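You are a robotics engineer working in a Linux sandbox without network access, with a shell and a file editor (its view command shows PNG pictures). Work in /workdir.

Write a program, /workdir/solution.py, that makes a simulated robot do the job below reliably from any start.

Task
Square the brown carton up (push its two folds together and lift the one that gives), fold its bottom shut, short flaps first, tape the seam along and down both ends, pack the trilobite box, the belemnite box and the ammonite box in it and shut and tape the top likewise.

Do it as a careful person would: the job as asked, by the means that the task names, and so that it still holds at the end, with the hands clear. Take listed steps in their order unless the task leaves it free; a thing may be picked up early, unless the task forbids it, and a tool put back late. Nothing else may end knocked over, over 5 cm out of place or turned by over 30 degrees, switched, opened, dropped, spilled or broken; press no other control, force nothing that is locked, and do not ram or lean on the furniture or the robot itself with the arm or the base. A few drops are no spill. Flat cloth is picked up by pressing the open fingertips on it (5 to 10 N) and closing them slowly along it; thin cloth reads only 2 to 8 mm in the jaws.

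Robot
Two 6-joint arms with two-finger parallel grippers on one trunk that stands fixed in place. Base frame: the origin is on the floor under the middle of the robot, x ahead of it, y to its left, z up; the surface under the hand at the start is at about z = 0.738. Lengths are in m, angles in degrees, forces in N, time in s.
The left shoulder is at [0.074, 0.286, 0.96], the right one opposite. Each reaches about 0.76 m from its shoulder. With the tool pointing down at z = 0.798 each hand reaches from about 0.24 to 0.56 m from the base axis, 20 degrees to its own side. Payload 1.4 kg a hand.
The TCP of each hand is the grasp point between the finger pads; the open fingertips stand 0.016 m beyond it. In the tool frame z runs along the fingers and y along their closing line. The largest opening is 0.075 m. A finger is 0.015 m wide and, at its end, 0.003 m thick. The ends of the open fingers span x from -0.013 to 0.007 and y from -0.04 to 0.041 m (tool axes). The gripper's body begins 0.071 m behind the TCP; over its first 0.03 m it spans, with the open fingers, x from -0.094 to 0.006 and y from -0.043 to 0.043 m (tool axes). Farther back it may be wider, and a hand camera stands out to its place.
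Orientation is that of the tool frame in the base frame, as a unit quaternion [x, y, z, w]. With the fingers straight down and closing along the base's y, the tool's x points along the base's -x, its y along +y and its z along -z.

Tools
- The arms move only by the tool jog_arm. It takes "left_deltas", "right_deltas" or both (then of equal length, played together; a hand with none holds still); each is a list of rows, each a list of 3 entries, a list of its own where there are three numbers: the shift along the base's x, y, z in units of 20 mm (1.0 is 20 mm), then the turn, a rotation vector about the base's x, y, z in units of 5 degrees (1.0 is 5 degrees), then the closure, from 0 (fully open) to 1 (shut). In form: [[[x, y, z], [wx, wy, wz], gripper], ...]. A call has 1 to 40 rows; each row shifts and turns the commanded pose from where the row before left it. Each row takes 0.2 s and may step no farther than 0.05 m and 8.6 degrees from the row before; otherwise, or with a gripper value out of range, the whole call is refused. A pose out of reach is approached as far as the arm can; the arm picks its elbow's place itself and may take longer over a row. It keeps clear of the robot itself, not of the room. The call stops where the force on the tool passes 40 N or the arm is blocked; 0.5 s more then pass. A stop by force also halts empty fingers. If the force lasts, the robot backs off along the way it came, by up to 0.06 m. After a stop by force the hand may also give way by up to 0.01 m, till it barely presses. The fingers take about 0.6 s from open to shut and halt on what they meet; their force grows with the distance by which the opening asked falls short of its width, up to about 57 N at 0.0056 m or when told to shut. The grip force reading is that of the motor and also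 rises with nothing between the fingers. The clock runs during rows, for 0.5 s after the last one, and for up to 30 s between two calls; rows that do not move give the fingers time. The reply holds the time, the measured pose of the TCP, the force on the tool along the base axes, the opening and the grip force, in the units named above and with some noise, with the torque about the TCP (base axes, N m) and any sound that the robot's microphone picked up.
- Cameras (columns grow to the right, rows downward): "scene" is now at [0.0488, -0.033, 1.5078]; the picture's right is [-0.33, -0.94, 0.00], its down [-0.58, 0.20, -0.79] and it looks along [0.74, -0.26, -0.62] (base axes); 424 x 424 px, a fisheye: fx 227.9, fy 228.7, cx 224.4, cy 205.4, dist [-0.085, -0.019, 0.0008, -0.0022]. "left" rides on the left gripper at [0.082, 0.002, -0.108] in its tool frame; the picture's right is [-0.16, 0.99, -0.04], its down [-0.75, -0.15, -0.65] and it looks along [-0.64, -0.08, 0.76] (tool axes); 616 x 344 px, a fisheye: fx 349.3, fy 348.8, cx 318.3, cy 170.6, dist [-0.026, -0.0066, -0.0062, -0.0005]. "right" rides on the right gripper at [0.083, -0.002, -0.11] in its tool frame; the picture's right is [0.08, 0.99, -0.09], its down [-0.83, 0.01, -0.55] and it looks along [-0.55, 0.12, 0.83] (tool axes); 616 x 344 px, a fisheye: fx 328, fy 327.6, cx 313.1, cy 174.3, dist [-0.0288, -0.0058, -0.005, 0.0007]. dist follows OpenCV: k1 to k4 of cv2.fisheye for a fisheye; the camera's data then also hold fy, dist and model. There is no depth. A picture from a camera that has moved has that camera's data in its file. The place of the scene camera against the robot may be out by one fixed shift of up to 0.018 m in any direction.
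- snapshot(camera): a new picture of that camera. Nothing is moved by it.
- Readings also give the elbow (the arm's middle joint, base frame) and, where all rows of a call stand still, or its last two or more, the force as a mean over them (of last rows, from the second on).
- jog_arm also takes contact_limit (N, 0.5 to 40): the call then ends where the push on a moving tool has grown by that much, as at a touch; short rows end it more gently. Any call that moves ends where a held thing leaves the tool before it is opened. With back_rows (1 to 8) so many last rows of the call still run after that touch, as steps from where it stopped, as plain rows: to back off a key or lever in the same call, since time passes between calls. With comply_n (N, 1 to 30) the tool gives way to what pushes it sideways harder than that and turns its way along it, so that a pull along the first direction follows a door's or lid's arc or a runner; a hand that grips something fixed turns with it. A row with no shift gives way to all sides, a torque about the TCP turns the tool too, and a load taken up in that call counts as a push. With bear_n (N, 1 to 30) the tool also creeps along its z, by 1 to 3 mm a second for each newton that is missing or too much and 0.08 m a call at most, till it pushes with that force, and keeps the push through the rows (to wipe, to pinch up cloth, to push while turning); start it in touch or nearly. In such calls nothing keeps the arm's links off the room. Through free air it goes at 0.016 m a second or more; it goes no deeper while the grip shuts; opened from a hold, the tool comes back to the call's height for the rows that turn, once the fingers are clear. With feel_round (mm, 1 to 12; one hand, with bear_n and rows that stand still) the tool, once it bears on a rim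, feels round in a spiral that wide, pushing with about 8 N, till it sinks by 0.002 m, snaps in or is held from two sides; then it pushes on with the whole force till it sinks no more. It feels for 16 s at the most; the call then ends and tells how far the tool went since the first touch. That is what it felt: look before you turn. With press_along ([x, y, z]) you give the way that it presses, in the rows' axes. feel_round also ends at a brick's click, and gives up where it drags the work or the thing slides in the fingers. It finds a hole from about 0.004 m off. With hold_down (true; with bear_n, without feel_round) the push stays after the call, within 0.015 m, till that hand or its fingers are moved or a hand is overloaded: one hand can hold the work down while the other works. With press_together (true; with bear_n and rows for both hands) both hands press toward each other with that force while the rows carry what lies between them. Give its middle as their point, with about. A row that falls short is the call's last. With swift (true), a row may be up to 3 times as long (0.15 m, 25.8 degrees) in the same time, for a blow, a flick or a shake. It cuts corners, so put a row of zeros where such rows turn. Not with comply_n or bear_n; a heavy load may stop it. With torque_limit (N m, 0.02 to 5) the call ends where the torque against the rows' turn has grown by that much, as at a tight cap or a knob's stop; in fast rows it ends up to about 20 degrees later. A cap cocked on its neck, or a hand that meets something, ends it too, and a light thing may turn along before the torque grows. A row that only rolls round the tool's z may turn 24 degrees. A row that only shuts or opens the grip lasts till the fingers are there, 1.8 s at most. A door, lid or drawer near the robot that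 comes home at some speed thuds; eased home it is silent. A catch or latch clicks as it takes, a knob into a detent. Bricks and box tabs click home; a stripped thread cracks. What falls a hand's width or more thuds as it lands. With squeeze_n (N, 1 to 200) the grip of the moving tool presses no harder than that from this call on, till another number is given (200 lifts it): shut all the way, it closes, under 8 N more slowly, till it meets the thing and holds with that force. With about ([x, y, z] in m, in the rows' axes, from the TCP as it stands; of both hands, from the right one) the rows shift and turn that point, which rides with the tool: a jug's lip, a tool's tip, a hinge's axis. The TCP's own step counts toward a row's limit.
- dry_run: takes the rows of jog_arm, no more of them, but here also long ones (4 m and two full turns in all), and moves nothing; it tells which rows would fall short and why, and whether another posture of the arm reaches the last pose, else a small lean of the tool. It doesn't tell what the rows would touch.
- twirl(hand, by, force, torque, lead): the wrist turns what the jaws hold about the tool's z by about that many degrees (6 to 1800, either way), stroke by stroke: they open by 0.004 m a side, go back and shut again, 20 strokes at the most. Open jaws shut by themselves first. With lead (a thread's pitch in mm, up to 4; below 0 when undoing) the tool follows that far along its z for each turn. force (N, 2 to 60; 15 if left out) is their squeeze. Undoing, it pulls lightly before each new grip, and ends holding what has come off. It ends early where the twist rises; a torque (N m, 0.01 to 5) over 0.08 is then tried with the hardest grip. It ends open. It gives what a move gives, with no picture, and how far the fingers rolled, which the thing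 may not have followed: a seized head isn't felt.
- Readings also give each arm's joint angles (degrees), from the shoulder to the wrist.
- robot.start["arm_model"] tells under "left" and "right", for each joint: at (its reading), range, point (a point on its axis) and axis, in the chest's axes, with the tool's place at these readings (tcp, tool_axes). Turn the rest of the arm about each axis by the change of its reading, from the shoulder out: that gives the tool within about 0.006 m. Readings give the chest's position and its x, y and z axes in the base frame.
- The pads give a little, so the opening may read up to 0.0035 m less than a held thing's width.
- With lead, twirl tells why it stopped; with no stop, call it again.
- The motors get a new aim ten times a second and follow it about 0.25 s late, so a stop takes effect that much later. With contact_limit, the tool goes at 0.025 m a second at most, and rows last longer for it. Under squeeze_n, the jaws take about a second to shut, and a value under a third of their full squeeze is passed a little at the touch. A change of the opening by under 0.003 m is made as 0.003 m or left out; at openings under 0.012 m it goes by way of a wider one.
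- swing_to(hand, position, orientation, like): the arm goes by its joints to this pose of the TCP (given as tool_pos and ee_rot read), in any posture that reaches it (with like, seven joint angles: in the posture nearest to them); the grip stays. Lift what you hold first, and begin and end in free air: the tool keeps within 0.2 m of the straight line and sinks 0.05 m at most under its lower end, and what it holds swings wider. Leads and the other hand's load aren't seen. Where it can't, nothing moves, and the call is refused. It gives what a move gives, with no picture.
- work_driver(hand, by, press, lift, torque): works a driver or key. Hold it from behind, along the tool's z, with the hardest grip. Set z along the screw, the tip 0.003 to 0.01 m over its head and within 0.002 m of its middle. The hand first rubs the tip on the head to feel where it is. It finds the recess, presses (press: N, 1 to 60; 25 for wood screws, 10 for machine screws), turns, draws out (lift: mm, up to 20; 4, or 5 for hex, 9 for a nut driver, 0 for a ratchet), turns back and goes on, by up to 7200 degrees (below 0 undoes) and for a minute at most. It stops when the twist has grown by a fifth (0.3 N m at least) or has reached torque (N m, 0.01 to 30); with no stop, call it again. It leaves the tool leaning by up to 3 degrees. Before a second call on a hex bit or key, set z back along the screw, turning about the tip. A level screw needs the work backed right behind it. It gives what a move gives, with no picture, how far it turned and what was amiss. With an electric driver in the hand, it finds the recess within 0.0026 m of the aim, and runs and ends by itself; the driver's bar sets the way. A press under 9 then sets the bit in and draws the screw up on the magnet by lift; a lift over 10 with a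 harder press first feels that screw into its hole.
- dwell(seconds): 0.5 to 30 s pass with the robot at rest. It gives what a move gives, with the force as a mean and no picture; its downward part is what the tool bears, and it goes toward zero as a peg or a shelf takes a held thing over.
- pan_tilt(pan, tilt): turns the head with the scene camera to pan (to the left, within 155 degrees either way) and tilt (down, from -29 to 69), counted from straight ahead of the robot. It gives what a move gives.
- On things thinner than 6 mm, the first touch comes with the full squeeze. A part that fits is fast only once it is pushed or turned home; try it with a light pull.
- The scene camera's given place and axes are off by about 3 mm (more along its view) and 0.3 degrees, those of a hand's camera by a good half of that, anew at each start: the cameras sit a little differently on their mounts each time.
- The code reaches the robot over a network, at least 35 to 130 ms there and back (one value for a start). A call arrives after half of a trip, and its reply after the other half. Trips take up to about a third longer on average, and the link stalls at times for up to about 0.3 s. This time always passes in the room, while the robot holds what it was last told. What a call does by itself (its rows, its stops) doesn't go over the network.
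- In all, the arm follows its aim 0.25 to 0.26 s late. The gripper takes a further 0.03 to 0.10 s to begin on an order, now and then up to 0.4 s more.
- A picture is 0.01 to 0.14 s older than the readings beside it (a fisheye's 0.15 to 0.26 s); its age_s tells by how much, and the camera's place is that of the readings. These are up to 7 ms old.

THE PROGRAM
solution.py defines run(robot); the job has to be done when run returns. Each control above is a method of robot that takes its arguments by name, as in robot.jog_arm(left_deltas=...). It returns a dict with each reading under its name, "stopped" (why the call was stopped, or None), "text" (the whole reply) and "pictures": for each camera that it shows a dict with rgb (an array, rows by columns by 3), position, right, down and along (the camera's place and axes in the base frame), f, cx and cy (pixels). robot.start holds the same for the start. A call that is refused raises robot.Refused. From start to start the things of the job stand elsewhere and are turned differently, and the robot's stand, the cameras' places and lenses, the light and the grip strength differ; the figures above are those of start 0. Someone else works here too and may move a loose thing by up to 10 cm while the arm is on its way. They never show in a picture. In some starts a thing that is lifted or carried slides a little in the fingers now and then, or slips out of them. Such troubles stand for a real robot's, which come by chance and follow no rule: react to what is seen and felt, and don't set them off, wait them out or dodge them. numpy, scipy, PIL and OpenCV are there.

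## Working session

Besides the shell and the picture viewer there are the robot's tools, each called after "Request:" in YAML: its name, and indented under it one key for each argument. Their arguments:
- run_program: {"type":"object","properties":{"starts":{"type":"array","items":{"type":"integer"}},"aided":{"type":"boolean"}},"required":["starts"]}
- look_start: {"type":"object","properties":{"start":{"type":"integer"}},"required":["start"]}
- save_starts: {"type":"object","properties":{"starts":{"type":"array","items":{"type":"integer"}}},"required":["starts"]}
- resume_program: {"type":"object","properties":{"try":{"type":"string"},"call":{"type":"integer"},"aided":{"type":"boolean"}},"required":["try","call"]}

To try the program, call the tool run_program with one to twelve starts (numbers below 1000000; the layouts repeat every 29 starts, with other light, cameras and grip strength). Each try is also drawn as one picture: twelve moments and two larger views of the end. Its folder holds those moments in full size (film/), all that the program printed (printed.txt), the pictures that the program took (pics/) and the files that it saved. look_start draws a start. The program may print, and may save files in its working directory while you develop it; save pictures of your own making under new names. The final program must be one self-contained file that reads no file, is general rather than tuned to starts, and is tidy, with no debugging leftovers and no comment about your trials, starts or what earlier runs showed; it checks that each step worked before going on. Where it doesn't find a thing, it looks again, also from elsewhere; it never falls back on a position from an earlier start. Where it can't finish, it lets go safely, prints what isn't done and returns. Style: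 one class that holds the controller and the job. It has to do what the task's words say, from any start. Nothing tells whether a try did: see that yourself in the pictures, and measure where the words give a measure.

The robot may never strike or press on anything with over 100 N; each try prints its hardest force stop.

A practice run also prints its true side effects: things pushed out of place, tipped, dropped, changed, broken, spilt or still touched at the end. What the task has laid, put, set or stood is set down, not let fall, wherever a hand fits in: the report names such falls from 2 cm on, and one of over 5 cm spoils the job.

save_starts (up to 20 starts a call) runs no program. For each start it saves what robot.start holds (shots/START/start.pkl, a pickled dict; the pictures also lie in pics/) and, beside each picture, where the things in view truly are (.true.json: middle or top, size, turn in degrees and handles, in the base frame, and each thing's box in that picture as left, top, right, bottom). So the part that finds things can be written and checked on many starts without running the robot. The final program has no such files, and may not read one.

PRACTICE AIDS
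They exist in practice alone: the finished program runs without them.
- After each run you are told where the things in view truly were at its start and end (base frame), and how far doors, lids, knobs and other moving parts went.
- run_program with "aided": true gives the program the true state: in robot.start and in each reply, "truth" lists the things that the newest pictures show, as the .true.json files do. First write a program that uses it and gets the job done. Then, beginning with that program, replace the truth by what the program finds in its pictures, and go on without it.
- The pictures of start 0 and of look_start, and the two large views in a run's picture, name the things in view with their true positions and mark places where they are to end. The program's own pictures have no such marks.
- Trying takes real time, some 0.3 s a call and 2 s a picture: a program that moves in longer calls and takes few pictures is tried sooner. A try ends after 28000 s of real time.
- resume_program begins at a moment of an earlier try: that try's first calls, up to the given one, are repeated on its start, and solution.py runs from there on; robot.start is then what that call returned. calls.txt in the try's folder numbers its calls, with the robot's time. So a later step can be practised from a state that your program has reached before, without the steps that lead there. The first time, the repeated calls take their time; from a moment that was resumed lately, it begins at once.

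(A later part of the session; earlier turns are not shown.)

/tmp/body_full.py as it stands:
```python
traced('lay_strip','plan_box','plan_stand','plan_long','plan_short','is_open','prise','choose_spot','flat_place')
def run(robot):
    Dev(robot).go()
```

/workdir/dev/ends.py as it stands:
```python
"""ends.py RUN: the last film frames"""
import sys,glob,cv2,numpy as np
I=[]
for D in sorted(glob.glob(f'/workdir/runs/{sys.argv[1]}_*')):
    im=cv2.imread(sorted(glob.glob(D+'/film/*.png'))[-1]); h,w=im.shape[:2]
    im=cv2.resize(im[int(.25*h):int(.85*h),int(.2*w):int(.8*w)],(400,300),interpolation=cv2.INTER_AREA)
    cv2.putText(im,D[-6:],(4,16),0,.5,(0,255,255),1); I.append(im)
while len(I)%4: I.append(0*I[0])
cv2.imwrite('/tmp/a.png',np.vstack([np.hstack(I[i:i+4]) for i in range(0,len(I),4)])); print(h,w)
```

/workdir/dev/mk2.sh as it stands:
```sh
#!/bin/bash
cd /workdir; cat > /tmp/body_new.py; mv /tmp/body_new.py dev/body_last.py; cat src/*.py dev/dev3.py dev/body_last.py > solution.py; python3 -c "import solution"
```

Request:
resume_program:
  try: "138_start500079"
  call: 272

```text
start 500079: the program ran to its end; ended at 878 s after 210 calls; force stops 0; side effects: none; picture: runs/142_start500079/film.png
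truly, at the start (base frame, m): brown carton middle [0.498, -0.193, 0.733], turned -107.0 degrees; trilobite box middle [0.527, 0.188, 0.756], turned -55.0 degrees; brown carton inside top [0.461, -0.181, 0.805], turned -107.0 degrees; belemnite box middle [0.475, 0.028, 0.756], turned 168.0 degrees; ammonite box middle [0.489, 0.098, 0.756], turned 160.0 degrees; brown carton back bottom flap middle [0.38, -0.303, 0.742], turned to 0.0 degrees (shut 90.0, open 0.0); brown carton front bottom flap middle [0.421, -0.169, 0.733], turned to 0.0 degrees (shut 90.0, open 0.0); brown carton left bottom flap middle [0.433, -0.141, 0.739], turned to 0.0 degrees (shut 90.0, open 0.0); brown carton right bottom flap middle [0.375, -0.333, 0.736], turned to -0.0 degrees (shut 90.0, open 0.0); brown carton back wall middle [0.458, -0.327, 0.742], turned to 178.0 degrees (shut 90.0, open 0.0); brown carton left wall middle [0.507, -0.164, 0.739], turned to 2.0 degrees (shut 90.0, open 0.0); brown carton back top flap middle [0.536, -0.35, 0.742], turned to 0.0 degrees (shut 90.0, open 0.0); brown carton front top flap middle [0.576, -0.216, 0.733], turned to 0.0 degrees (shut 90.0, open 0.0); brown carton left top flap middle [0.581, -0.186, 0.739], turned to 0.0 degrees (shut 90.0, open 0.0); loan board middle [0.501, 0.108, 0.737], turned -18.0 degrees
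truly, at the end (base frame, m): brown carton middle [0.411, -0.225, 0.779], turned 101.0 degrees; ammonite box middle [0.467, -0.214, 0.752], turned 11.0 degrees; brown carton front top flap middle [0.438, -0.219, 0.847], turned to 50.5 degrees (shut 90.0, open 0.0); brown carton left top flap middle [0.493, -0.274, 0.822], turned to 88.1 degrees (shut 90.0, open 0.0); brown carton left wall middle [0.5, -0.309, 0.779], turned to 88.2 degrees (shut 90.0, open 0.0); red tape gun middle [0.451, -0.642, 0.76], turned 23.0 degrees; brown carton back top flap middle [0.523, -0.199, 0.846], turned to 52.7 degrees (shut 90.0, open 0.0); brown carton front bottom flap middle [0.446, -0.218, 0.733], turned to 90.0 degrees (shut 90.0, open 0.0); brown carton right top flap middle [0.469, -0.144, 0.822], turned to 88.3 degrees (shut 90.0, open 0.0); brown carton back wall middle [0.551, -0.193, 0.779], turned to 91.8 degrees (shut 90.0, open 0.0); brown carton back bottom flap middle [0.516, -0.2, 0.733], turned to 90.0 degrees (shut 90.0, open 0.0); brown carton right wall middle [0.462, -0.109, 0.779], turned to 88.2 degrees (shut 90.0, open 0.0)
truly, parts that move: brown carton back bottom flap turns from 90 (shut) to 0 (open) degrees: 0 at the start, -9 to 90.4 on the way, 90 at the end; brown carton front bottom flap turns from 90 (shut) to 0 (open) degrees: 0 at the start, -1.6 to 90.4 on the way, 90 at the end; brown carton left bottom flap turns from 90 (shut) to 0 (open) degrees: 0 at the start, 0 to 112.9 on the way, 89.7 at the end; brown carton right bottom flap turns from 90 (shut) to 0 (open) degrees: -0 at the start, -0 to 116.8 on the way, 89.7 at the end; brown carton back wall turns from 90 (shut) to 0 (open) degrees: 178 at the start, 45 to 178 on the way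, 91.8 at the end; brown carton left wall turns from 90 (shut) to 0 (open) degrees: 2 at the start, 2 to 135 on the way, 88.2 at the end; brown carton back top flap turns from 90 (shut) to 0 (open) degrees: 0 at the start, -11.4 to 90.4 on the way, 52.7 at the end; brown carton front top flap turns from 90 (shut) to 0 (open) degrees: 0 at the start, -3.7 to 90.3 on the way, 50.5 at the end
```

```bash
cd /workdir; grep -E "^! (plan_box|choose)" runs/142_start500079/log.txt; dev/sum 142
```

```text
! plan_box (-0.912 left [532,189,774,-56,0,-41,0] [400,-70,766,10,0,-41,0]) 1.7s
! choose_spot [480,-230,730,10] 
! plan_box (0.424 left [532,189,774,-56,0,-29,0] [400,-70,766,250,0,-29,0]) 1.7s
! plan_box (0.524 right [400,-70,766,430,0,-5,0] None) 1.8s
! plan_box (0.448 left [479,28,774,-12,0,-29,0] [400,-70,766,250,0,-29,0]) 1.9s
! plan_box (0.508 right [400,-70,766,430,0,-5,0] None) 1.8s
! plan_box (0.446 left [493,99,774,-20,0,-41,0] [400,-70,766,250,0,-41,0]) 1.7s
! plan_box (0.518 right [400,-70,766,430,0,-5,0] None) 1.8s
142_start500079 L3 t878 [370 419 DONE] err  picks=7 flanks=4 shorts=2 longs=2 holds=1
```

```bash
cd /workdir; python3 dev/wrap.py; dev/mk2.sh < dev/body_full.py; rm -rf /tmp/src_143; cp -r src /tmp/src_143; tail -3 solution.py
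```

```text
Dev.find_gun=_find_gun
def run(robot):
    Dev(robot).go()
```

Request:
run_program:
  starts: [500084,500085,500086,500087,500088,500089,500090,500091,500092,500093,500094,500095]

```text
start 500084: the program ran to its end; ended at 1019 s after 541 calls; force stops 0; side effects: none; picture: runs/143_start500084/film.png
truly, at the start (base frame, m): brown carton middle [0.375, -0.118, 0.742], turned -67.0 degrees; trilobite box middle [0.467, 0.108, 0.769], turned 96.0 degrees; brown carton inside top [0.339, -0.133, 0.814], turned -67.0 degrees; belemnite box middle [0.4, 0.119, 0.769], turned 92.0 degrees; ammonite box middle [0.32, 0.118, 0.769], turned 94.0 degrees; brown carton left bottom flap middle [0.292, -0.12, 0.749], turned to 0.0 degrees (shut 90.0, open 0.0); brown carton front bottom flap middle [0.3, -0.149, 0.742], turned to 0.0 degrees (shut 90.0, open 0.0); brown carton left wall middle [0.364, -0.09, 0.749], turned to 2.0 degrees (shut 90.0, open 0.0); loan board middle [0.398, 0.111, 0.747], turned -87.0 degrees; brown carton back bottom flap middle [0.354, -0.278, 0.751], turned to 0.0 degrees (shut 90.0, open 0.0); brown carton left top flap middle [0.435, -0.06, 0.749], turned to 0.0 degrees (shut 90.0, open 0.0); brown carton back wall middle [0.429, -0.247, 0.751], turned to 178.0 degrees (shut 90.0, open 0.0); brown carton front top flap middle [0.451, -0.087, 0.742], turned to 0.0 degrees (shut 90.0, open 0.0); brown carton back top flap middle [0.504, -0.216, 0.751], turned to 0.0 degrees (shut 90.0, open 0.0); red tape gun middle [0.401, -0.507, 0.77], turned 23.0 degrees
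truly, at the end (base frame, m): brown carton middle [0.532, -0.186, 0.788], turned -82.0 degrees; belemnite box middle [0.491, -0.262, 0.767], turned 5.0 degrees; ammonite box middle [0.488, -0.197, 0.763], turned -172.0 degrees; red tape gun middle [0.394, -0.503, 0.77], turned 23.0 degrees; brown carton right top flap middle [0.469, -0.264, 0.83], turned to 90.0 degrees (shut 90.0, open 0.0); brown carton right wall middle [0.475, -0.299, 0.788], turned to 87.4 degrees (shut 90.0, open 0.0); brown carton back top flap middle [0.426, -0.206, 0.833], turned to 90.3 degrees (shut 90.0, open 0.0); brown carton back wall middle [0.391, -0.211, 0.788], turned to 92.6 degrees (shut 90.0, open 0.0); brown carton front top flap middle [0.497, -0.19, 0.833], turned to 90.3 degrees (shut 90.0, open 0.0); brown carton left top flap middle [0.454, -0.132, 0.83], turned to 90.0 degrees (shut 90.0, open 0.0); loan board middle [0.397, 0.111, 0.747], turned -87.0 degrees; brown carton left wall middle [0.448, -0.097, 0.788], turned to 87.4 degrees (shut 90.0, open 0.0)
truly, parts that move: brown carton left bottom flap turns from 90 (shut) to 0 (open) degrees: 0 at the start, 0 to 112.1 on the way, 89.7 at the end; brown carton front bottom flap turns from 90 (shut) to 0 (open) degrees: 0 at the start, 0 to 90.4 on the way, 90 at the end; brown carton left wall turns from 90 (shut) to 0 (open) degrees: 2 at the start, 2 to 135 on the way, 87.4 at the end; brown carton back bottom flap turns from 90 (shut) to 0 (open) degrees: 0 at the start, -4.7 to 90.4 on the way, 90 at the end; brown carton left top flap turns from 90 (shut) to 0 (open) degrees: 0 at the start, 0 to 108.9 on the way, 90 at the end; brown carton back wall turns from 90 (shut) to 0 (open) degrees: 178 at the start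, 45 to 178 on the way, 92.6 at the end; brown carton front top flap turns from 90 (shut) to 0 (open) degrees: 0 at the start, -3.5 to 90.4 on the way, 90.3 at the end; brown carton back top flap turns from 90 (shut) to 0 (open) degrees: 0 at the start, 0 to 90.4 on the way, 90.3 at the end

start 500085: the program ran to its end; ended at 1021 s after 562 calls; force stops 0; side effects: none; picture: runs/143_start500085/film.png
truly, at the start (base frame, m): brown carton middle [0.378, -0.141, 0.745], turned -99.0 degrees; trilobite box middle [0.44, 0.089, 0.77], turned -65.0 degrees; brown carton inside top [0.339, -0.135, 0.817], turned -99.0 degrees; belemnite box middle [0.504, 0.022, 0.77], turned 59.0 degrees; ammonite box middle [0.366, 0.152, 0.77], turned 28.0 degrees; loan board middle [0.43, 0.089, 0.749], turned 50.0 degrees; brown carton left bottom flap middle [0.306, -0.1, 0.752], turned to 0.0 degrees (shut 90.0, open 0.0); brown carton front bottom flap middle [0.297, -0.129, 0.745], turned to 0.0 degrees (shut 90.0, open 0.0); brown carton left wall middle [0.382, -0.112, 0.752], turned to 2.0 degrees (shut 90.0, open 0.0); brown carton back bottom flap middle [0.277, -0.267, 0.754], turned to 0.0 degrees (shut 90.0, open 0.0); brown carton back wall middle [0.357, -0.28, 0.754], turned to 178.0 degrees (shut 90.0, open 0.0); brown carton left top flap middle [0.459, -0.123, 0.752], turned to 0.0 degrees (shut 90.0, open 0.0); brown carton front top flap middle [0.458, -0.153, 0.745], turned to 0.0 degrees (shut 90.0, open 0.0); brown carton back top flap middle [0.437, -0.292, 0.754], turned to 0.0 degrees (shut 90.0, open 0.0)
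truly, at the end (base frame, m): brown carton middle [0.527, -0.189, 0.791], turned -81.0 degrees; ammonite box middle [0.477, -0.199, 0.766], turned -170.0 degrees; brown carton right top flap middle [0.466, -0.267, 0.833], turned to 90.0 degrees (shut 90.0, open 0.0); red tape gun middle [0.445, -0.524, 0.772], turned -18.0 degrees; brown carton right wall middle [0.472, -0.303, 0.791], turned to 88.2 degrees (shut 90.0, open 0.0); brown carton back top flap middle [0.421, -0.21, 0.836], turned to 90.3 degrees (shut 90.0, open 0.0); brown carton back wall middle [0.386, -0.215, 0.791], turned to 91.8 degrees (shut 90.0, open 0.0); brown carton right bottom flap middle [0.466, -0.267, 0.749], turned to 89.7 degrees (shut 90.0, open 0.0); brown carton front top flap middle [0.492, -0.194, 0.836], turned to 90.3 degrees (shut 90.0, open 0.0); brown carton back bottom flap middle [0.421, -0.21, 0.745], turned to 90.0 degrees (shut 90.0, open 0.0); brown carton left top flap middle [0.447, -0.136, 0.833], turned to 90.0 degrees (shut 90.0, open 0.0); brown carton left wall middle [0.44, -0.101, 0.791], turned to 88.2 degrees (shut 90.0, open 0.0)
truly, parts that move: brown carton left bottom flap turns from 90 (shut) to 0 (open) degrees: 0 at the start, 0 to 110.8 on the way, 89.7 at the end; brown carton front bottom flap turns from 90 (shut) to 0 (open) degrees: 0 at the start, 0 to 90.4 on the way, 90 at the end; brown carton left wall turns from 90 (shut) to 0 (open) degrees: 2 at the start, 2 to 135 on the way, 88.2 at the end; brown carton back bottom flap turns from 90 (shut) to 0 (open) degrees: 0 at the start, -8.2 to 90.4 on the way, 90 at the end; brown carton back wall turns from 90 (shut) to 0 (open) degrees: 178 at the start, 45 to 178 on the way, 91.8 at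 the end; brown carton left top flap turns from 90 (shut) to 0 (open) degrees: 0 at the start, 0 to 111.9 on the way, 90 at the end; brown carton front top flap turns from 90 (shut) to 0 (open) degrees: 0 at the start, -4.4 to 90.4 on the way, 90.3 at the end; brown carton back top flap turns from 90 (shut) to 0 (open) degrees: 0 at the start, -9.2 to 90.4 on the way, 90.3 at the end

start 500086: the program ran to its end; ended at 1093 s after 595 calls; force stops 0; side effects: none; picture: runs/143_start500086/film.png
truly, at the start (base frame, m): brown carton middle [0.409, -0.191, 0.743], turned -77.0 degrees; trilobite box middle [0.61, 0.071, 0.767], turned -76.0 degrees; brown carton inside top [0.37, -0.2, 0.814], turned -77.0 degrees; belemnite box middle [0.465, 0.027, 0.767], turned -174.0 degrees; ammonite box middle [0.545, 0.059, 0.767], turned 107.0 degrees; brown carton left bottom flap middle [0.327, -0.179, 0.749], turned to 0.0 degrees (shut 90.0, open 0.0); brown carton front bottom flap middle [0.33, -0.21, 0.743], turned to 0.0 degrees (shut 90.0, open 0.0); brown carton left wall middle [0.402, -0.162, 0.749], turned to 2.0 degrees (shut 90.0, open 0.0); brown carton back bottom flap middle [0.362, -0.346, 0.752], turned to 0.0 degrees (shut 90.0, open 0.0); brown carton left top flap middle [0.477, -0.144, 0.749], turned to 0.0 degrees (shut 90.0, open 0.0); brown carton back wall middle [0.441, -0.327, 0.752], turned to 178.0 degrees (shut 90.0, open 0.0); brown carton front top flap middle [0.488, -0.172, 0.743], turned to 0.0 degrees (shut 90.0, open 0.0); brown carton back top flap middle [0.52, -0.309, 0.752], turned to 0.0 degrees (shut 90.0, open 0.0); loan board middle [0.545, 0.059, 0.747], turned -69.0 degrees
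truly, at the end (base frame, m): brown carton middle [0.529, -0.222, 0.788], turned -85.0 degrees; ammonite box middle [0.478, -0.231, 0.763], turned -176.0 degrees; brown carton right top flap middle [0.461, -0.296, 0.83], turned to 90.0 degrees (shut 90.0, open 0.0); brown carton back top flap middle [0.422, -0.236, 0.834], turned to 90.3 degrees (shut 90.0, open 0.0); brown carton right wall middle [0.466, -0.332, 0.788], turned to 87.6 degrees (shut 90.0, open 0.0); brown carton back wall middle [0.386, -0.239, 0.788], turned to 92.4 degrees (shut 90.0, open 0.0); red tape gun middle [0.435, -0.597, 0.77], turned -8.0 degrees; brown carton front top flap middle [0.493, -0.225, 0.834], turned to 90.3 degrees (shut 90.0, open 0.0); brown carton left top flap middle [0.453, -0.164, 0.83], turned to 90.0 degrees (shut 90.0, open 0.0); brown carton left wall middle [0.449, -0.129, 0.788], turned to 87.6 degrees (shut 90.0, open 0.0)
truly, parts that move: brown carton left bottom flap turns from 90 (shut) to 0 (open) degrees: 0 at the start, 0 to 111.2 on the way, 89.7 at the end; brown carton front bottom flap turns from 90 (shut) to 0 (open) degrees: 0 at the start, -1.3 to 90.4 on the way, 90 at the end; brown carton left wall turns from 90 (shut) to 0 (open) degrees: 2 at the start, 2 to 135 on the way, 87.6 at the end; brown carton back bottom flap turns from 90 (shut) to 0 (open) degrees: 0 at the start, -11.3 to 90.4 on the way, 90 at the end; brown carton left top flap turns from 90 (shut) to 0 (open) degrees: 0 at the start, 0 to 113.2 on the way, 90 at the end; brown carton back wall turns from 90 (shut) to 0 (open) degrees: 178 at the start, 45 to 178 on the way, 92.4 at the end; brown carton front top flap turns from 90 (shut) to 0 (open) degrees: 0 at the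 start, -3.1 to 90.4 on the way, 90.3 at the end; brown carton back top flap turns from 90 (shut) to 0 (open) degrees: 0 at the start, -7.7 to 90.4 on the way, 90.3 at the end

start 500087: the program ran to its end; ended at 1002 s after 576 calls; force stops 0; side effects: none; picture: runs/143_start500087/film.png
truly, at the start (base frame, m): brown carton middle [0.416, -0.108, 0.735], turned -110.0 degrees; trilobite box middle [0.287, 0.093, 0.76], turned -77.0 degrees; brown carton inside top [0.379, -0.094, 0.806], turned -110.0 degrees; belemnite box middle [0.367, 0.122, 0.76], turned -37.0 degrees; ammonite box middle [0.451, 0.127, 0.76], turned -83.0 degrees; brown carton back wall middle [0.368, -0.239, 0.743], turned to 178.0 degrees (shut 90.0, open 0.0); brown carton back bottom flap middle [0.291, -0.211, 0.743], turned to 0.0 degrees (shut 90.0, open 0.0); loan board middle [0.373, 0.118, 0.739], turned 104.0 degrees; brown carton front bottom flap middle [0.34, -0.08, 0.735], turned to 0.0 degrees (shut 90.0, open 0.0); brown carton left wall middle [0.426, -0.08, 0.741], turned to 2.0 degrees (shut 90.0, open 0.0); brown carton left bottom flap middle [0.354, -0.053, 0.741], turned to 0.0 degrees (shut 90.0, open 0.0); brown carton back top flap middle [0.444, -0.267, 0.743], turned to 0.0 degrees (shut 90.0, open 0.0); brown carton front top flap middle [0.492, -0.136, 0.735], turned to 0.0 degrees (shut 90.0, open 0.0); brown carton left top flap middle [0.499, -0.106, 0.741], turned to 0.0 degrees (shut 90.0, open 0.0); red tape gun middle [0.495, -0.502, 0.762], turned 8.0 degrees; carton leaflet middle [0.766, -0.17, 0.866], turned -82.0 degrees
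truly, at the end (base frame, m): brown carton middle [0.531, -0.184, 0.78], turned -82.0 degrees; ammonite box middle [0.478, -0.195, 0.755], turned -172.0 degrees; brown carton right top flap middle [0.468, -0.261, 0.822], turned to 90.0 degrees (shut 90.0, open 0.0); brown carton right wall middle [0.474, -0.296, 0.78], turned to 87.9 degrees (shut 90.0, open 0.0); brown carton back top flap middle [0.425, -0.203, 0.826], turned to 90.3 degrees (shut 90.0, open 0.0); red tape gun middle [0.491, -0.5, 0.762], turned 11.0 degrees; brown carton back wall middle [0.39, -0.207, 0.78], turned to 92.1 degrees (shut 90.0, open 0.0); brown carton front top flap middle [0.496, -0.188, 0.826], turned to 90.3 degrees (shut 90.0, open 0.0); brown carton left top flap middle [0.453, -0.13, 0.822], turned to 90.0 degrees (shut 90.0, open 0.0); loan board middle [0.373, 0.118, 0.739], turned 104.0 degrees
truly, parts that move: brown carton back wall turns from 90 (shut) to 0 (open) degrees: 178 at the start, 45 to 178 on the way, 92.1 at the end; brown carton back bottom flap turns from 90 (shut) to 0 (open) degrees: 0 at the start, -7.8 to 90.4 on the way, 90 at the end; brown carton front bottom flap turns from 90 (shut) to 0 (open) degrees: 0 at the start, -0.9 to 90.4 on the way, 90 at the end; brown carton left wall turns from 90 (shut) to 0 (open) degrees: 2 at the start, 2 to 135 on the way, 87.9 at the end; brown carton left bottom flap turns from 90 (shut) to 0 (open) degrees: 0 at the start, 0 to 110.9 on the way, 89.7 at the end; brown carton back top flap turns from 90 (shut) to 0 (open) degrees: 0 at the start, -7 to 90.4 on the way, 90.3 at the end; brown carton front top flap turns from 90 (shut) to 0 (open) degrees: 0 at the start, -3.7 to 90.4 on the way, 90.3 at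 the end; brown carton left top flap turns from 90 (shut) to 0 (open) degrees: 0 at the start, 0 to 113 on the way, 90 at the end

start 500088: the program ran to its end; ended at 1164 s after 635 calls; force stops 0; side effects: none; picture: runs/143_start500088/film.png
truly, at the start (base frame, m): brown carton middle [0.499, -0.235, 0.747], turned -108.0 degrees; trilobite box middle [0.531, -0.029, 0.773], turned 16.0 degrees; brown carton inside top [0.461, -0.223, 0.819], turned -108.0 degrees; belemnite box middle [0.628, -0.05, 0.773], turned 108.0 degrees; ammonite box middle [0.451, -0.056, 0.773], turned -70.0 degrees; brown carton back bottom flap middle [0.378, -0.344, 0.756], turned to 0.0 degrees (shut 90.0, open 0.0); brown carton front bottom flap middle [0.421, -0.211, 0.747], turned to 0.0 degrees (shut 90.0, open 0.0); brown carton left bottom flap middle [0.434, -0.183, 0.754], turned to 0.0 degrees (shut 90.0, open 0.0); brown carton right bottom flap middle [0.373, -0.374, 0.75], turned to -0.0 degrees (shut 90.0, open 0.0); brown carton back wall middle [0.456, -0.369, 0.756], turned to 178.0 degrees (shut 90.0, open 0.0); brown carton left wall middle [0.508, -0.207, 0.754], turned to 2.0 degrees (shut 90.0, open 0.0); brown carton back top flap middle [0.533, -0.393, 0.756], turned to 0.0 degrees (shut 90.0, open 0.0); brown carton left top flap middle [0.581, -0.23, 0.754], turned to 0.0 degrees (shut 90.0, open 0.0); brown carton front top flap middle [0.576, -0.26, 0.747], turned to 0.0 degrees (shut 90.0, open 0.0); loan board middle [0.537, -0.045, 0.752], turned 91.0 degrees
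truly, at the end (base frame, m): brown carton middle [0.521, -0.253, 0.793], turned -85.0 degrees; belemnite box middle [0.476, -0.322, 0.772], turned 4.0 degrees; ammonite box middle [0.47, -0.258, 0.768], turned -174.0 degrees; brown carton right top flap middle [0.454, -0.329, 0.835], turned to 90.0 degrees (shut 90.0, open 0.0); brown carton back top flap middle [0.414, -0.269, 0.838], turned to 90.3 degrees (shut 90.0, open 0.0); brown carton right wall middle [0.459, -0.364, 0.793], turned to 87.4 degrees (shut 90.0, open 0.0); brown carton back wall middle [0.379, -0.272, 0.793], turned to 92.6 degrees (shut 90.0, open 0.0); brown carton front top flap middle [0.486, -0.257, 0.838], turned to 90.3 degrees (shut 90.0, open 0.0); brown carton back bottom flap middle [0.414, -0.269, 0.747], turned to 90.0 degrees (shut 90.0, open 0.0); brown carton left top flap middle [0.446, -0.197, 0.835], turned to 90.0 degrees (shut 90.0, open 0.0); brown carton front bottom flap middle [0.486, -0.257, 0.747], turned to 90.0 degrees (shut 90.0, open 0.0); red tape gun middle [0.464, -0.683, 0.775], turned -16.0 degrees; brown carton left wall middle [0.441, -0.161, 0.793], turned to 87.4 degrees (shut 90.0, open 0.0)
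truly, parts that move: brown carton back bottom flap turns from 90 (shut) to 0 (open) degrees: 0 at the start, -10.6 to 90.4 on the way, 90 at the end; brown carton front bottom flap turns from 90 (shut) to 0 (open) degrees: 0 at the start, -0.8 to 90.4 on the way, 90 at the end; brown carton left bottom flap turns from 90 (shut) to 0 (open) degrees: 0 at the start, 0 to 109.2 on the way, 89.7 at the end; brown carton right bottom flap turns from 90 (shut) to 0 (open) degrees: -0 at the start, -0 to 119.5 on the way, 89.7 at the end; brown carton back wall turns from 90 (shut) to 0 (open) degrees: 178 at the start, 45 to 178 on the way, 92.6 at the end; brown carton left wall turns from 90 (shut) to 0 (open) degrees: 2 at the start, 2 to 135 on the way, 87.4 at the end; brown carton back top flap turns from 90 (shut) to 0 (open) degrees: 0 at the start, -10.2 to 90.4 on the way, 90.3 at the end; brown carton left top flap turns from 90 (shut) to 0 (open) degrees: 0 at the start, 0 to 114.4 on the way, 90 at the end

start 500089: the program ran to its end; ended at 1079 s after 588 calls; force stops 0; side effects: none; picture: runs/143_start500089/film.png
truly, at the start (base frame, m): brown carton middle [0.389, -0.067, 0.736], turned -70.0 degrees; trilobite box middle [0.534, 0.29, 0.761], turned -26.0 degrees; brown carton inside top [0.352, -0.081, 0.808], turned -70.0 degrees; belemnite box middle [0.507, 0.12, 0.761], turned 46.0 degrees; ammonite box middle [0.51, 0.222, 0.761], turned -8.0 degrees; brown carton left bottom flap middle [0.306, -0.065, 0.743], turned to 0.0 degrees (shut 90.0, open 0.0); brown carton front bottom flap middle [0.312, -0.095, 0.736], turned to 0.0 degrees (shut 90.0, open 0.0); brown carton left wall middle [0.379, -0.039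, 0.743], turned to 2.0 degrees (shut 90.0, open 0.0); brown carton back bottom flap middle [0.36, -0.226, 0.745], turned to 0.0 degrees (shut 90.0, open 0.0); brown carton left top flap middle [0.451, -0.012, 0.743], turned to 0.0 degrees (shut 90.0, open 0.0); brown carton back wall middle [0.437, -0.199, 0.745], turned to 178.0 degrees (shut 90.0, open 0.0); brown carton front top flap middle [0.465, -0.039, 0.736], turned to 0.0 degrees (shut 90.0, open 0.0); brown carton back top flap middle [0.513, -0.171, 0.745], turned to 0.0 degrees (shut 90.0, open 0.0); loan board middle [0.517, 0.202, 0.74], turned -11.0 degrees; red tape gun middle [0.478, -0.421, 0.763], turned -2.0 degrees; carton leaflet middle [0.731, -0.059, 0.867], turned -87.0 degrees
truly, at the end (base frame, m): brown carton middle [0.53, -0.181, 0.782], turned -81.0 degrees; ammonite box middle [0.483, -0.195, 0.757], turned 9.0 degrees; brown carton right top flap middle [0.469, -0.26, 0.824], turned to 90.0 degrees (shut 90.0, open 0.0); red tape gun middle [0.479, -0.418, 0.763], turned 0.0 degrees; brown carton right wall middle [0.475, -0.295, 0.782], turned to 88.5 degrees (shut 90.0, open 0.0); brown carton back top flap middle [0.424, -0.201, 0.827], turned to 90.3 degrees (shut 90.0, open 0.0); brown carton back wall middle [0.389, -0.207, 0.782], turned to 91.5 degrees (shut 90.0, open 0.0); brown carton right bottom flap middle [0.469, -0.26, 0.74], turned to 89.7 degrees (shut 90.0, open 0.0); brown carton front top flap middle [0.495, -0.187, 0.827], turned to 90.3 degrees (shut 90.0, open 0.0); brown carton back bottom flap middle [0.424, -0.201, 0.736], turned to 90.0 degrees (shut 90.0, open 0.0); brown carton left top flap middle [0.45, -0.128, 0.824], turned to 90.0 degrees (shut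 90.0, open 0.0); loan board middle [0.516, 0.202, 0.74], turned -11.0 degrees; brown carton front bottom flap middle [0.495, -0.187, 0.736], turned to 90.0 degrees (shut 90.0, open 0.0)
truly, parts that move: brown carton left bottom flap turns from 90 (shut) to 0 (open) degrees: 0 at the start, 0 to 115.2 on the way, 89.7 at the end; brown carton front bottom flap turns from 90 (shut) to 0 (open) degrees: 0 at the start, 0 to 90.4 on the way, 90 at the end; brown carton left wall turns from 90 (shut) to 0 (open) degrees: 2 at the start, 2 to 135 on the way, 88.5 at the end; brown carton back bottom flap turns from 90 (shut) to 0 (open) degrees: 0 at the start, -4 to 90.4 on the way, 90 at the end; brown carton left top flap turns from 90 (shut) to 0 (open) degrees: 0 at the start, 0 to 112.6 on the way, 90 at the end; brown carton back wall turns from 90 (shut) to 0 (open) degrees: 178 at the start, 45 to 178 on the way, 91.5 at the end; brown carton front top flap turns from 90 (shut) to 0 (open) degrees: 0 at the start, -2.7 to 90.4 on the way, 90.3 at the end; brown carton back top flap turns from 90 (shut) to 0 (open) degrees: 0 at the start, -5.6 to 90.4 on the way, 90.3 at the end

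start 500090: the program ran to its end; ended at 990 s after 561 calls; force stops 0; side effects: none; picture: runs/143_start500090/film.png
truly, at the start (base frame, m): trilobite box middle [0.365, 0.268, 0.758], turned -177.0 degrees; brown carton inside top [0.439, -0.087, 0.805], turned -100.0 degrees; belemnite box middle [0.361, 0.184, 0.758], turned -160.0 degrees; ammonite box middle [0.376, 0.111, 0.758], turned 24.0 degrees; loan board middle [0.369, 0.174, 0.737], turned -174.0 degrees; brown carton front bottom flap middle [0.398, -0.08, 0.733], turned to 0.0 degrees (shut 90.0, open 0.0); brown carton left bottom flap middle [0.407, -0.051, 0.739], turned to 0.0 degrees (shut 90.0, open 0.0); brown carton back bottom flap middle [0.374, -0.218, 0.742], turned to 0.0 degrees (shut 90.0, open 0.0); brown carton left wall middle [0.483, -0.064, 0.739], turned to 2.0 degrees (shut 90.0, open 0.0); brown carton back wall middle [0.454, -0.232, 0.742], turned to 178.0 degrees (shut 90.0, open 0.0); brown carton left top flap middle [0.559, -0.077, 0.739], turned to 0.0 degrees (shut 90.0, open 0.0); brown carton front top flap middle [0.558, -0.108, 0.733], turned to 0.0 degrees (shut 90.0, open 0.0); brown carton back top flap middle [0.534, -0.246, 0.742], turned to 0.0 degrees (shut 90.0, open 0.0)
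truly, at the end (base frame, m): brown carton middle [0.528, -0.186, 0.779], turned -83.0 degrees; ammonite box middle [0.475, -0.196, 0.754], turned 7.0 degrees; red tape gun middle [0.425, -0.471, 0.76], turned -26.0 degrees; brown carton right top flap middle [0.464, -0.262, 0.82], turned to 90.0 degrees (shut 90.0, open 0.0); brown carton right wall middle [0.469, -0.298, 0.779], turned to 87.9 degrees (shut 90.0, open 0.0); brown carton back top flap middle [0.421, -0.203, 0.824], turned to 90.3 degrees (shut 90.0, open 0.0); brown carton back wall middle [0.386, -0.207, 0.779], turned to 92.1 degrees (shut 90.0, open 0.0); brown carton front top flap middle [0.493, -0.19, 0.824], turned to 90.3 degrees (shut 90.0, open 0.0); loan board middle [0.369, 0.174, 0.737], turned -174.0 degrees; brown carton left top flap middle [0.45, -0.131, 0.82], turned to 90.0 degrees (shut 90.0, open 0.0); brown carton front bottom flap middle [0.493, -0.19, 0.733], turned to 90.0 degrees (shut 90.0, open 0.0)
truly, parts that move: brown carton front bottom flap turns from 90 (shut) to 0 (open) degrees: 0 at the start, 0 to 90.4 on the way, 90 at the end; brown carton left bottom flap turns from 90 (shut) to 0 (open) degrees: 0 at the start, 0 to 111.5 on the way, 89.7 at the end; brown carton back bottom flap turns from 90 (shut) to 0 (open) degrees: 0 at the start, -4.8 to 90.4 on the way, 90 at the end; brown carton left wall turns from 90 (shut) to 0 (open) degrees: 2 at the start, 2 to 135 on the way, 87.9 at the end; brown carton back wall turns from 90 (shut) to 0 (open) degrees: 178 at the start, 45 to 178 on the way, 92.1 at the end; brown carton left top flap turns from 90 (shut) to 0 (open) degrees: 0 at the start, 0 to 109 on the way, 90 at the end; brown carton front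 top flap turns from 90 (shut) to 0 (open) degrees: 0 at the start, -3.5 to 90.4 on the way, 90.3 at the end; brown carton back top flap turns from 90 (shut) to 0 (open) degrees: 0 at the start, -0.5 to 90.4 on the way, 90.3 at the end

start 500091: the program ran to its end; ended at 1027 s after 582 calls; force stops 0; side effects: none; picture: runs/143_start500091/film.png
truly, at the start (base frame, m): brown carton middle [0.465, -0.236, 0.74], turned -115.0 degrees; trilobite box middle [0.422, -0.025, 0.763], turned 166.0 degrees; brown carton inside top [0.429, -0.219, 0.812], turned -115.0 degrees; belemnite box middle [0.59, -0.066, 0.763], turned -103.0 degrees; ammonite box middle [0.508, -0.037, 0.763], turned -103.0 degrees; brown carton back bottom flap middle [0.333, -0.329, 0.749], turned to 0.0 degrees (shut 90.0, open 0.0); brown carton right bottom flap middle [0.324, -0.358, 0.743], turned to -0.0 degrees (shut 90.0, open 0.0); brown carton front bottom flap middle [0.391, -0.202, 0.74], turned to 0.0 degrees (shut 90.0, open 0.0); brown carton back wall middle [0.407, -0.363, 0.749], turned to 178.0 degrees (shut 90.0, open 0.0); brown carton left bottom flap middle [0.407, -0.176, 0.747], turned to 0.0 degrees (shut 90.0, open 0.0); brown carton left wall middle [0.478, -0.208, 0.747], turned to 2.0 degrees (shut 90.0, open 0.0); brown carton back top flap middle [0.481, -0.397, 0.749], turned to 0.0 degrees (shut 90.0, open 0.0); brown carton front top flap middle [0.539, -0.269, 0.74], turned to 0.0 degrees (shut 90.0, open 0.0); brown carton left top flap middle [0.548, -0.24, 0.747], turned to 0.0 degrees (shut 90.0, open 0.0); loan board middle [0.501, -0.047, 0.745], turned 75.0 degrees
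truly, at the end (base frame, m): brown carton middle [0.522, -0.237, 0.786], turned -82.0 degrees; ammonite box middle [0.464, -0.246, 0.759], turned -173.0 degrees; brown carton right top flap middle [0.459, -0.316, 0.828], turned to 90.0 degrees (shut 90.0, open 0.0); brown carton back top flap middle [0.416, -0.258, 0.831], turned to 90.3 degrees (shut 90.0, open 0.0); brown carton back wall middle [0.38, -0.262, 0.786], turned to 92.5 degrees (shut 90.0, open 0.0); brown carton right wall middle [0.465, -0.351, 0.786], turned to 87.5 degrees (shut 90.0, open 0.0); brown carton front top flap middle [0.486, -0.242, 0.831], turned to 90.3 degrees (shut 90.0, open 0.0); brown carton left top flap middle [0.443, -0.184, 0.828], turned to 90.0 degrees (shut 90.0, open 0.0); red tape gun middle [0.449, -0.662, 0.768], turned -6.0 degrees; brown carton left wall middle [0.437, -0.149, 0.786], turned to 87.5 degrees (shut 90.0, open 0.0)
truly, parts that move: brown carton back bottom flap turns from 90 (shut) to 0 (open) degrees: 0 at the start, -8.4 to 90.4 on the way, 90 at the end; brown carton right bottom flap turns from 90 (shut) to 0 (open) degrees: -0 at the start, -0 to 119.7 on the way, 89.7 at the end; brown carton front bottom flap turns from 90 (shut) to 0 (open) degrees: 0 at the start, -1.1 to 90.4 on the way, 90 at the end; brown carton back wall turns from 90 (shut) to 0 (open) degrees: 178 at the start, 45 to 178 on the way, 92.5 at the end; brown carton left bottom flap turns from 90 (shut) to 0 (open) degrees: 0 at the start, 0 to 109.4 on the way, 89.7 at the end; brown carton left wall turns from 90 (shut) to 0 (open) degrees: 2 at the start, 2 to 135 on the way, 87.5 at the end; brown carton back top flap turns from 90 (shut) to 0 (open) degrees: 0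 at the start, -10.5 to 90.4 on the way, 90.3 at the end; brown carton front top flap turns from 90 (shut) to 0 (open) degrees: 0 at the start, -3.5 to 90.4 on the way, 90.3 at the end

start 500092: the program ran to its end; ended at 1002 s after 550 calls; force stops 0; side effects: none; picture: runs/143_start500092/film.png
truly, at the start (base frame, m): brown carton middle [0.285, -0.112, 0.735], turned -88.0 degrees; trilobite box middle [0.354, 0.083, 0.76], turned 94.0 degrees; brown carton inside top [0.245, -0.113, 0.807], turned -88.0 degrees; belemnite box middle [0.424, 0.095, 0.76], turned 78.0 degrees; ammonite box middle [0.285, 0.062, 0.76], turned -94.0 degrees; brown carton left wall middle [0.284, -0.082, 0.741], turned to 2.0 degrees (shut 90.0, open 0.0); loan board middle [0.348, 0.08, 0.739], turned 97.0 degrees; brown carton left top flap middle [0.361, -0.079, 0.741], turned to 0.0 degrees (shut 90.0, open 0.0); brown carton front top flap middle [0.366, -0.109, 0.735], turned to 0.0 degrees (shut 90.0, open 0.0); brown carton back wall middle [0.29, -0.252, 0.744], turned to 178.0 degrees (shut 90.0, open 0.0); brown carton left bottom flap middle [0.206, -0.085, 0.741], turned to 0.0 degrees (shut 90.0, open 0.0); brown carton front bottom flap middle [0.204, -0.115, 0.735], turned to 0.0 degrees (shut 90.0, open 0.0); brown carton back top flap middle [0.372, -0.248, 0.744], turned to 0.0 degrees (shut 90.0, open 0.0); brown carton back bottom flap middle [0.209, -0.255, 0.744], turned to 0.0 degrees (shut 90.0, open 0.0); carton leaflet middle [0.61, -0.11, 0.866], turned -83.0 degrees
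truly, at the end (base frame, m): brown carton middle [0.46, -0.197, 0.781], turned -85.0 degrees; belemnite box middle [0.416, -0.269, 0.759], turned -176.0 degrees; ammonite box middle [0.409, -0.206, 0.755], turned 5.0 degrees; brown carton right top flap middle [0.393, -0.273, 0.822], turned to 90.0 degrees (shut 90.0, open 0.0); red tape gun middle [0.382, -0.514, 0.762], turned -8.0 degrees; brown carton right wall middle [0.398, -0.308, 0.781], turned to 87.4 degrees (shut 90.0, open 0.0); brown carton back top flap middle [0.353, -0.213, 0.826], turned to 90.3 degrees (shut 90.0, open 0.0); brown carton back wall middle [0.317, -0.216, 0.781], turned to 92.6 degrees (shut 90.0, open 0.0); brown carton front top flap middle [0.424, -0.201, 0.826], turned to 90.3 degrees (shut 90.0, open 0.0); brown carton left top flap middle [0.384, -0.141, 0.822], turned to 90.0 degrees (shut 90.0, open 0.0); brown carton left wall middle [0.38, -0.105, 0.781], turned to 87.4 degrees (shut 90.0, open 0.0)
truly, parts that move: brown carton left wall turns from 90 (shut) to 0 (open) degrees: 2 at the start, 2 to 135 on the way, 87.4 at the end; brown carton left top flap turns from 90 (shut) to 0 (open) degrees: 0 at the start, 0 to 109.5 on the way, 90 at the end; brown carton front top flap turns from 90 (shut) to 0 (open) degrees: 0 at the start, -3.1 to 90.4 on the way, 90.3 at the end; brown carton back wall turns from 90 (shut) to 0 (open) degrees: 178 at the start, 45 to 178 on the way, 92.6 at the end; brown carton left bottom flap turns from 90 (shut) to 0 (open) degrees: 0 at the start, 0 to 110.1 on the way, 89.7 at the end; brown carton front bottom flap turns from 90 (shut) to 0 (open) degrees: 0 at the start, -1.3 to 90.4 on the way, 90 at the end; brown carton back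 top flap turns from 90 (shut) to 0 (open) degrees: 0 at the start, -4.8 to 90.4 on the way, 90.3 at the end; brown carton back bottom flap turns from 90 (shut) to 0 (open) degrees: 0 at the start, -5.8 to 90.4 on the way, 90 at the end

start 500093: the program ran to its end; ended at 1015 s after 546 calls; force stops 0; side effects: none; picture: runs/143_start500093/film.png
truly, at the start (base frame, m): brown carton middle [0.4, -0.171, 0.749], turned -100.0 degrees; trilobite box middle [0.297, 0.035, 0.773], turned 91.0 degrees; brown carton inside top [0.361, -0.163, 0.821], turned -100.0 degrees; belemnite box middle [0.461, 0.043, 0.773], turned -99.0 degrees; ammonite box middle [0.377, 0.035, 0.773], turned 169.0 degrees; brown carton left bottom flap middle [0.329, -0.127, 0.755], turned to 0.0 degrees (shut 90.0, open 0.0); brown carton front bottom flap middle [0.32, -0.156, 0.749], turned to 0.0 degrees (shut 90.0, open 0.0); brown carton left wall middle [0.405, -0.141, 0.755], turned to 2.0 degrees (shut 90.0, open 0.0); brown carton back bottom flap middle [0.295, -0.294, 0.758], turned to 0.0 degrees (shut 90.0, open 0.0); brown carton back wall middle [0.375, -0.308, 0.758], turned to 178.0 degrees (shut 90.0, open 0.0); brown carton left top flap middle [0.481, -0.155, 0.755], turned to 0.0 degrees (shut 90.0, open 0.0); brown carton front top flap middle [0.48, -0.185, 0.749], turned to 0.0 degrees (shut 90.0, open 0.0); brown carton back top flap middle [0.455, -0.323, 0.758], turned to 0.0 degrees (shut 90.0, open 0.0); loan board middle [0.377, 0.035, 0.753], turned 90.0 degrees; carton leaflet middle [0.721, -0.25, 0.88], turned -82.0 degrees; red tape gun middle [0.407, -0.552, 0.776], turned -6.0 degrees
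truly, at the end (base frame, m): brown carton middle [0.531, -0.192, 0.795], turned -82.0 degrees; belemnite box middle [0.494, -0.272, 0.773], turned 9.0 degrees; ammonite box middle [0.48, -0.207, 0.769], turned 8.0 degrees; red tape gun middle [0.411, -0.553, 0.776], turned -3.0 degrees; brown carton right top flap middle [0.468, -0.27, 0.837], turned to 90.0 degrees (shut 90.0, open 0.0); brown carton right wall middle [0.474, -0.306, 0.795], turned to 87.4 degrees (shut 90.0, open 0.0); brown carton back top flap middle [0.425, -0.213, 0.84], turned to 90.3 degrees (shut 90.0, open 0.0); brown carton back wall middle [0.39, -0.217, 0.795], turned to 92.6 degrees (shut 90.0, open 0.0); brown carton front top flap middle [0.496, -0.197, 0.84], turned to 90.3 degrees (shut 90.0, open 0.0); brown carton back bottom flap middle [0.425, -0.213, 0.749], turned to 90.0 degrees (shut 90.0, open 0.0); brown carton left top flap middle [0.453, -0.139, 0.837], turned to 90.0 degrees (shut 90.0, open 0.0); brown carton left wall middle [0.446, -0.104, 0.795], turned to 87.4 degrees (shut 90.0, open 0.0)
truly, parts that move: brown carton left bottom flap turns from 90 (shut) to 0 (open) degrees: 0 at the start, 0 to 111.8 on the way, 89.7 at the end; brown carton front bottom flap turns from 90 (shut) to 0 (open) degrees: 0 at the start, 0 to 90.4 on the way, 90 at the end; brown carton left wall turns from 90 (shut) to 0 (open) degrees: 2 at the start, 2 to 135 on the way, 87.4 at the end; brown carton back bottom flap turns from 90 (shut) to 0 (open) degrees: 0 at the start, -5.1 to 90.4 on the way, 90 at the end; brown carton back wall turns from 90 (shut) to 0 (open) degrees: 178 at the start, 45 to 178 on the way, 92.6 at the end; brown carton left top flap turns from 90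 (shut) to 0 (open) degrees: 0 at the start, 0 to 108.2 on the way, 90 at the end; brown carton front top flap turns from 90 (shut) to 0 (open) degrees: 0 at the start, -3.6 to 90.4 on the way, 90.3 at the end; brown carton back top flap turns from 90 (shut) to 0 (open) degrees: 0 at the start, -11 to 90.4 on the way, 90.3 at the end

start 500094: the program ran to its end; ended at 1237 s after 685 calls; force stops 0; side effects: none; picture: runs/143_start500094/film.png
truly, at the start (base frame, m): brown carton middle [0.45, 0.003, 0.751], turned 0.0 degrees; trilobite box middle [0.471, 0.222, 0.775], turned -5.0 degrees; brown carton inside top [0.451, -0.036, 0.823], turned 0.0 degrees; belemnite box middle [0.387, 0.216, 0.775], turned 88.0 degrees; ammonite box middle [0.561, 0.201, 0.775], turned 104.0 degrees; brown carton left bottom flap middle [0.421, -0.074, 0.758], turned to 0.0 degrees (shut 90.0, open 0.0); brown carton left wall middle [0.42, 0.003, 0.758], turned to 2.0 degrees (shut 90.0, open 0.0); brown carton front bottom flap middle [0.451, -0.078, 0.751], turned to 0.0 degrees (shut 90.0, open 0.0); brown carton left top flap middle [0.42, 0.081, 0.758], turned to 0.0 degrees (shut 90.0, open 0.0); brown carton front top flap middle [0.45, 0.085, 0.751], turned to 0.0 degrees (shut 90.0, open 0.0); brown carton back bottom flap middle [0.591, -0.077, 0.76], turned to 0.0 degrees (shut 90.0, open 0.0); brown carton back wall middle [0.59, 0.005, 0.76], turned to 178.0 degrees (shut 90.0, open 0.0); loan board middle [0.473, 0.211, 0.755], turned -88.0 degrees; brown carton back top flap middle [0.59, 0.086, 0.76], turned to 0.0 degrees (shut 90.0, open 0.0)
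truly, at the end (base frame, m): brown carton middle [0.545, -0.19, 0.797], turned -84.0 degrees; ammonite box middle [0.491, -0.202, 0.771], turned 6.0 degrees; brown carton right top flap middle [0.479, -0.265, 0.839], turned to 90.0 degrees (shut 90.0, open 0.0); red tape gun middle [0.481, -0.427, 0.779], turned -14.0 degrees; brown carton right wall middle [0.484, -0.3, 0.797], turned to 88.0 degrees (shut 90.0, open 0.0); brown carton back top flap middle [0.438, -0.205, 0.843], turned to 90.3 degrees (shut 90.0, open 0.0); brown carton back wall middle [0.403, -0.208, 0.797], turned to 92.0 degrees (shut 90.0, open 0.0); brown carton front top flap middle [0.51, -0.193, 0.843], turned to 90.3 degrees (shut 90.0, open 0.0); loan board middle [0.473, 0.211, 0.756], turned -88.0 degrees; brown carton left top flap middle [0.468, -0.133, 0.839], turned to 90.0 degrees (shut 90.0, open 0.0); brown carton left wall middle [0.464, -0.098, 0.797], turned to 88.0 degrees (shut 90.0, open 0.0)
truly, parts that move: brown carton left bottom flap turns from 90 (shut) to 0 (open) degrees: 0 at the start, 0 to 110.2 on the way, 89.7 at the end; brown carton left wall turns from 90 (shut) to 0 (open) degrees: 2 at the start, 2 to 135 on the way, 88 at the end; brown carton front bottom flap turns from 90 (shut) to 0 (open) degrees: 0 at the start, 0 to 90.4 on the way, 90 at the end; brown carton left top flap turns from 90 (shut) to 0 (open) degrees: 0 at the start, 0 to 111.7 on the way, 90 at the end; brown carton front top flap turns from 90 (shut) to 0 (open) degrees: 0 at the start, -2.6 to 90.4 on the way, 90.3 at the end; brown carton back bottom flap turns from 90 (shut) to 0 (open) degrees: 0 at the start, -3.4 to 90.4 on the way, 90 at the end; brown carton back wall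 turns from 90 (shut) to 0 (open) degrees: 178 at the start, 45 to 178 on the way, 92 at the end; brown carton back top flap turns from 90 (shut) to 0 (open) degrees: 0 at the start, -5.7 to 90.4 on the way, 90.3 at the end

start 500095: the program ran to its end; ended at 960 s after 539 calls; force stops 0; side effects: none; picture: runs/143_start500095/film.png
truly, at the start (base frame, m): brown carton middle [0.356, -0.187, 0.747], turned -85.0 degrees; trilobite box middle [0.32, 0.047, 0.772], turned 100.0 degrees; brown carton inside top [0.316, -0.19, 0.819], turned -85.0 degrees; belemnite box middle [0.244, 0.003, 0.772], turned -57.0 degrees; ammonite box middle [0.406, 0.095, 0.772], turned -65.0 degrees; loan board middle [0.32, 0.047, 0.751], turned 120.0 degrees; brown carton left wall middle [0.353, -0.157, 0.754], turned to 2.0 degrees (shut 90.0, open 0.0); brown carton left bottom flap middle [0.276, -0.164, 0.754], turned to 0.0 degrees (shut 90.0, open 0.0); brown carton front bottom flap middle [0.275, -0.194, 0.747], turned to 0.0 degrees (shut 90.0, open 0.0); brown carton back wall middle [0.368, -0.326, 0.756], turned to 178.0 degrees (shut 90.0, open 0.0); brown carton back bottom flap middle [0.287, -0.333, 0.756], turned to 0.0 degrees (shut 90.0, open 0.0); brown carton left top flap middle [0.43, -0.15, 0.754], turned to 0.0 degrees (shut 90.0, open 0.0); brown carton front top flap middle [0.437, -0.18, 0.747], turned to 0.0 degrees (shut 90.0, open 0.0); brown carton back top flap middle [0.449, -0.319, 0.756], turned to 0.0 degrees (shut 90.0, open 0.0); carton leaflet middle [0.671, -0.286, 0.878], turned -82.0 degrees; red tape gun middle [0.333, -0.55, 0.774], turned 15.0 degrees
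truly, at the end (base frame, m): brown carton middle [0.502, -0.21, 0.793], turned -85.0 degrees; ammonite box middle [0.444, -0.221, 0.767], turned -174.0 degrees; red tape gun middle [0.334, -0.551, 0.774], turned 15.0 degrees; brown carton right top flap middle [0.435, -0.285, 0.835], turned to 90.0 degrees (shut 90.0, open 0.0); brown carton right wall middle [0.44, -0.32, 0.793], turned to 87.6 degrees (shut 90.0, open 0.0); brown carton back top flap middle [0.395, -0.225, 0.838], turned to 90.3 degrees (shut 90.0, open 0.0); brown carton back wall middle [0.359, -0.228, 0.793], turned to 92.4 degrees (shut 90.0, open 0.0); brown carton front top flap middle [0.466, -0.213, 0.838], turned to 90.3 degrees (shut 90.0, open 0.0); brown carton back bottom flap middle [0.395, -0.225, 0.747], turned to 90.0 degrees (shut 90.0, open 0.0); brown carton left top flap middle [0.426, -0.153, 0.835], turned to 90.0 degrees (shut 90.0, open 0.0); brown carton left wall middle [0.421, -0.118, 0.793], turned to 87.6 degrees (shut 90.0, open 0.0)
truly, parts that move: brown carton left wall turns from 90 (shut) to 0 (open) degrees: 2 at the start, 2 to 135 on the way, 87.6 at the end; brown carton left bottom flap turns from 90 (shut) to 0 (open) degrees: 0 at the start, 0 to 112.8 on the way, 89.7 at the end; brown carton front bottom flap turns from 90 (shut) to 0 (open) degrees: 0 at the start, -0.7 to 90.4 on the way, 90 at the end; brown carton back wall turns from 90 (shut) to 0 (open) degrees: 178 at the start, 45 to 178 on the way, 92.4 at the end; brown carton back bottom flap turns from 90 (shut) to 0 (open) degrees: 0 at the start, -5.3 to 90.4 on the way, 90 at the end; brown carton left top flap turns from 90 (shut) to 0 (open) degrees: 0 at the start, 0 to 111.2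 on the way, 90 at the end; brown carton front top flap turns from 90 (shut) to 0 (open) degrees: 0 at the start, -4.1 to 90.4 on the way, 90.3 at the end; brown carton back top flap turns from 90 (shut) to 0 (open) degrees: 0 at the start, -12.5 to 90.4 on the way, 90.3 at the end
```

```bash
cd /workdir; dev/sum 143; python3 dev/ends.py 143
```

```text
143_start500084 L8 t1019 [47 73 85 133 169 229 237 240 292 339 367 418 455 515 DONE] err  flanks=14 stands=1 picks=5
    174:seen mv38 q0.92 
143_start500085 L9 t1021 [47 73 85 133 171 229 237 254 298 343 386 436 474 536 DONE] err  flanks=13 picks=6
    479:seen mv31 q0.39 ; 484:seen mv36 q0.81 
143_start500086 L10 t1093 [48 74 86 140 180 240 248 266 314 369 415 465 508 568 DONE] err  flanks=15 picks=8 packl:amm-22
    340:seen mv7 q0.55 
143_start500087 L11 t1002 [48 82 94 142 195 253 261 279 308 351 399 454 492 551 DONE] err  flanks=15 picks=5
    200:seen mv36 q0.88 ; 205:seen mv34 q0.89 
143_start500088 L12 t1164 [48 87 99 153 193 263 271 289 349 428 460 510 548 609 DONE] err  flanks=17 picks=8
    558:seen mv33 q0.92 
143_start500089 L13 t1078 [48 74 86 134 174 234 242 260 305 361 407 463 502 562 DONE] err  flanks=15 picks=8
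    326:seen mv0 q0.17 ; 331:seen mv155 q0.56 ; 345:seen mv156 q0.89 ; 512:seen mv34 q0.62 
143_start500090 L14 t990 [48 78 90 138 175 237 245 248 298 343 388 438 476 535 DONE] err  flanks=14 stands=1 picks=6
143_start500091 L15 t1027 [48 79 91 145 186 258 266 284 310 353 398 448 492 556 DONE] err  flanks=18 picks=5
    201:seen mv26 q0.94 ; 206:seen mv42 q0.93 
143_start500092 L16 t1002 [47 73 90 138 176 236 244 267 296 340 368 419 456 525 DONE] err  flanks=18 stands=12 picks=4
    186:seen mv49 q0.96 ; 397:bend_long<shut_far reach; 466:seen mv31 q0.96 
143_start500093 L17 t1015 [49 75 87 135 174 235 243 261 292 338 368 419 457 519 DONE] err  flanks=13 picks=4
    462:seen mv31 q0.90 ; 467:seen mv26 q0.84 
143_start500094 L18 t1236 [47 78 90 138 176 311 324 341 386 432 477 528 600 659 DONE] err  flanks=15 strips=7 picks=6
    tape32/0.18; 186:seen mv48 q0.97 ; tape32/0.16; tape32/0.17; tape32/0.17; tape32/0.19; tape32/0.21
143_start500095 L19 t960 [47 73 85 133 173 234 242 260 288 317 362 412 452 513 DONE] err  flanks=13 picks=4
    457:seen mv0 q0.35 
400 640
```

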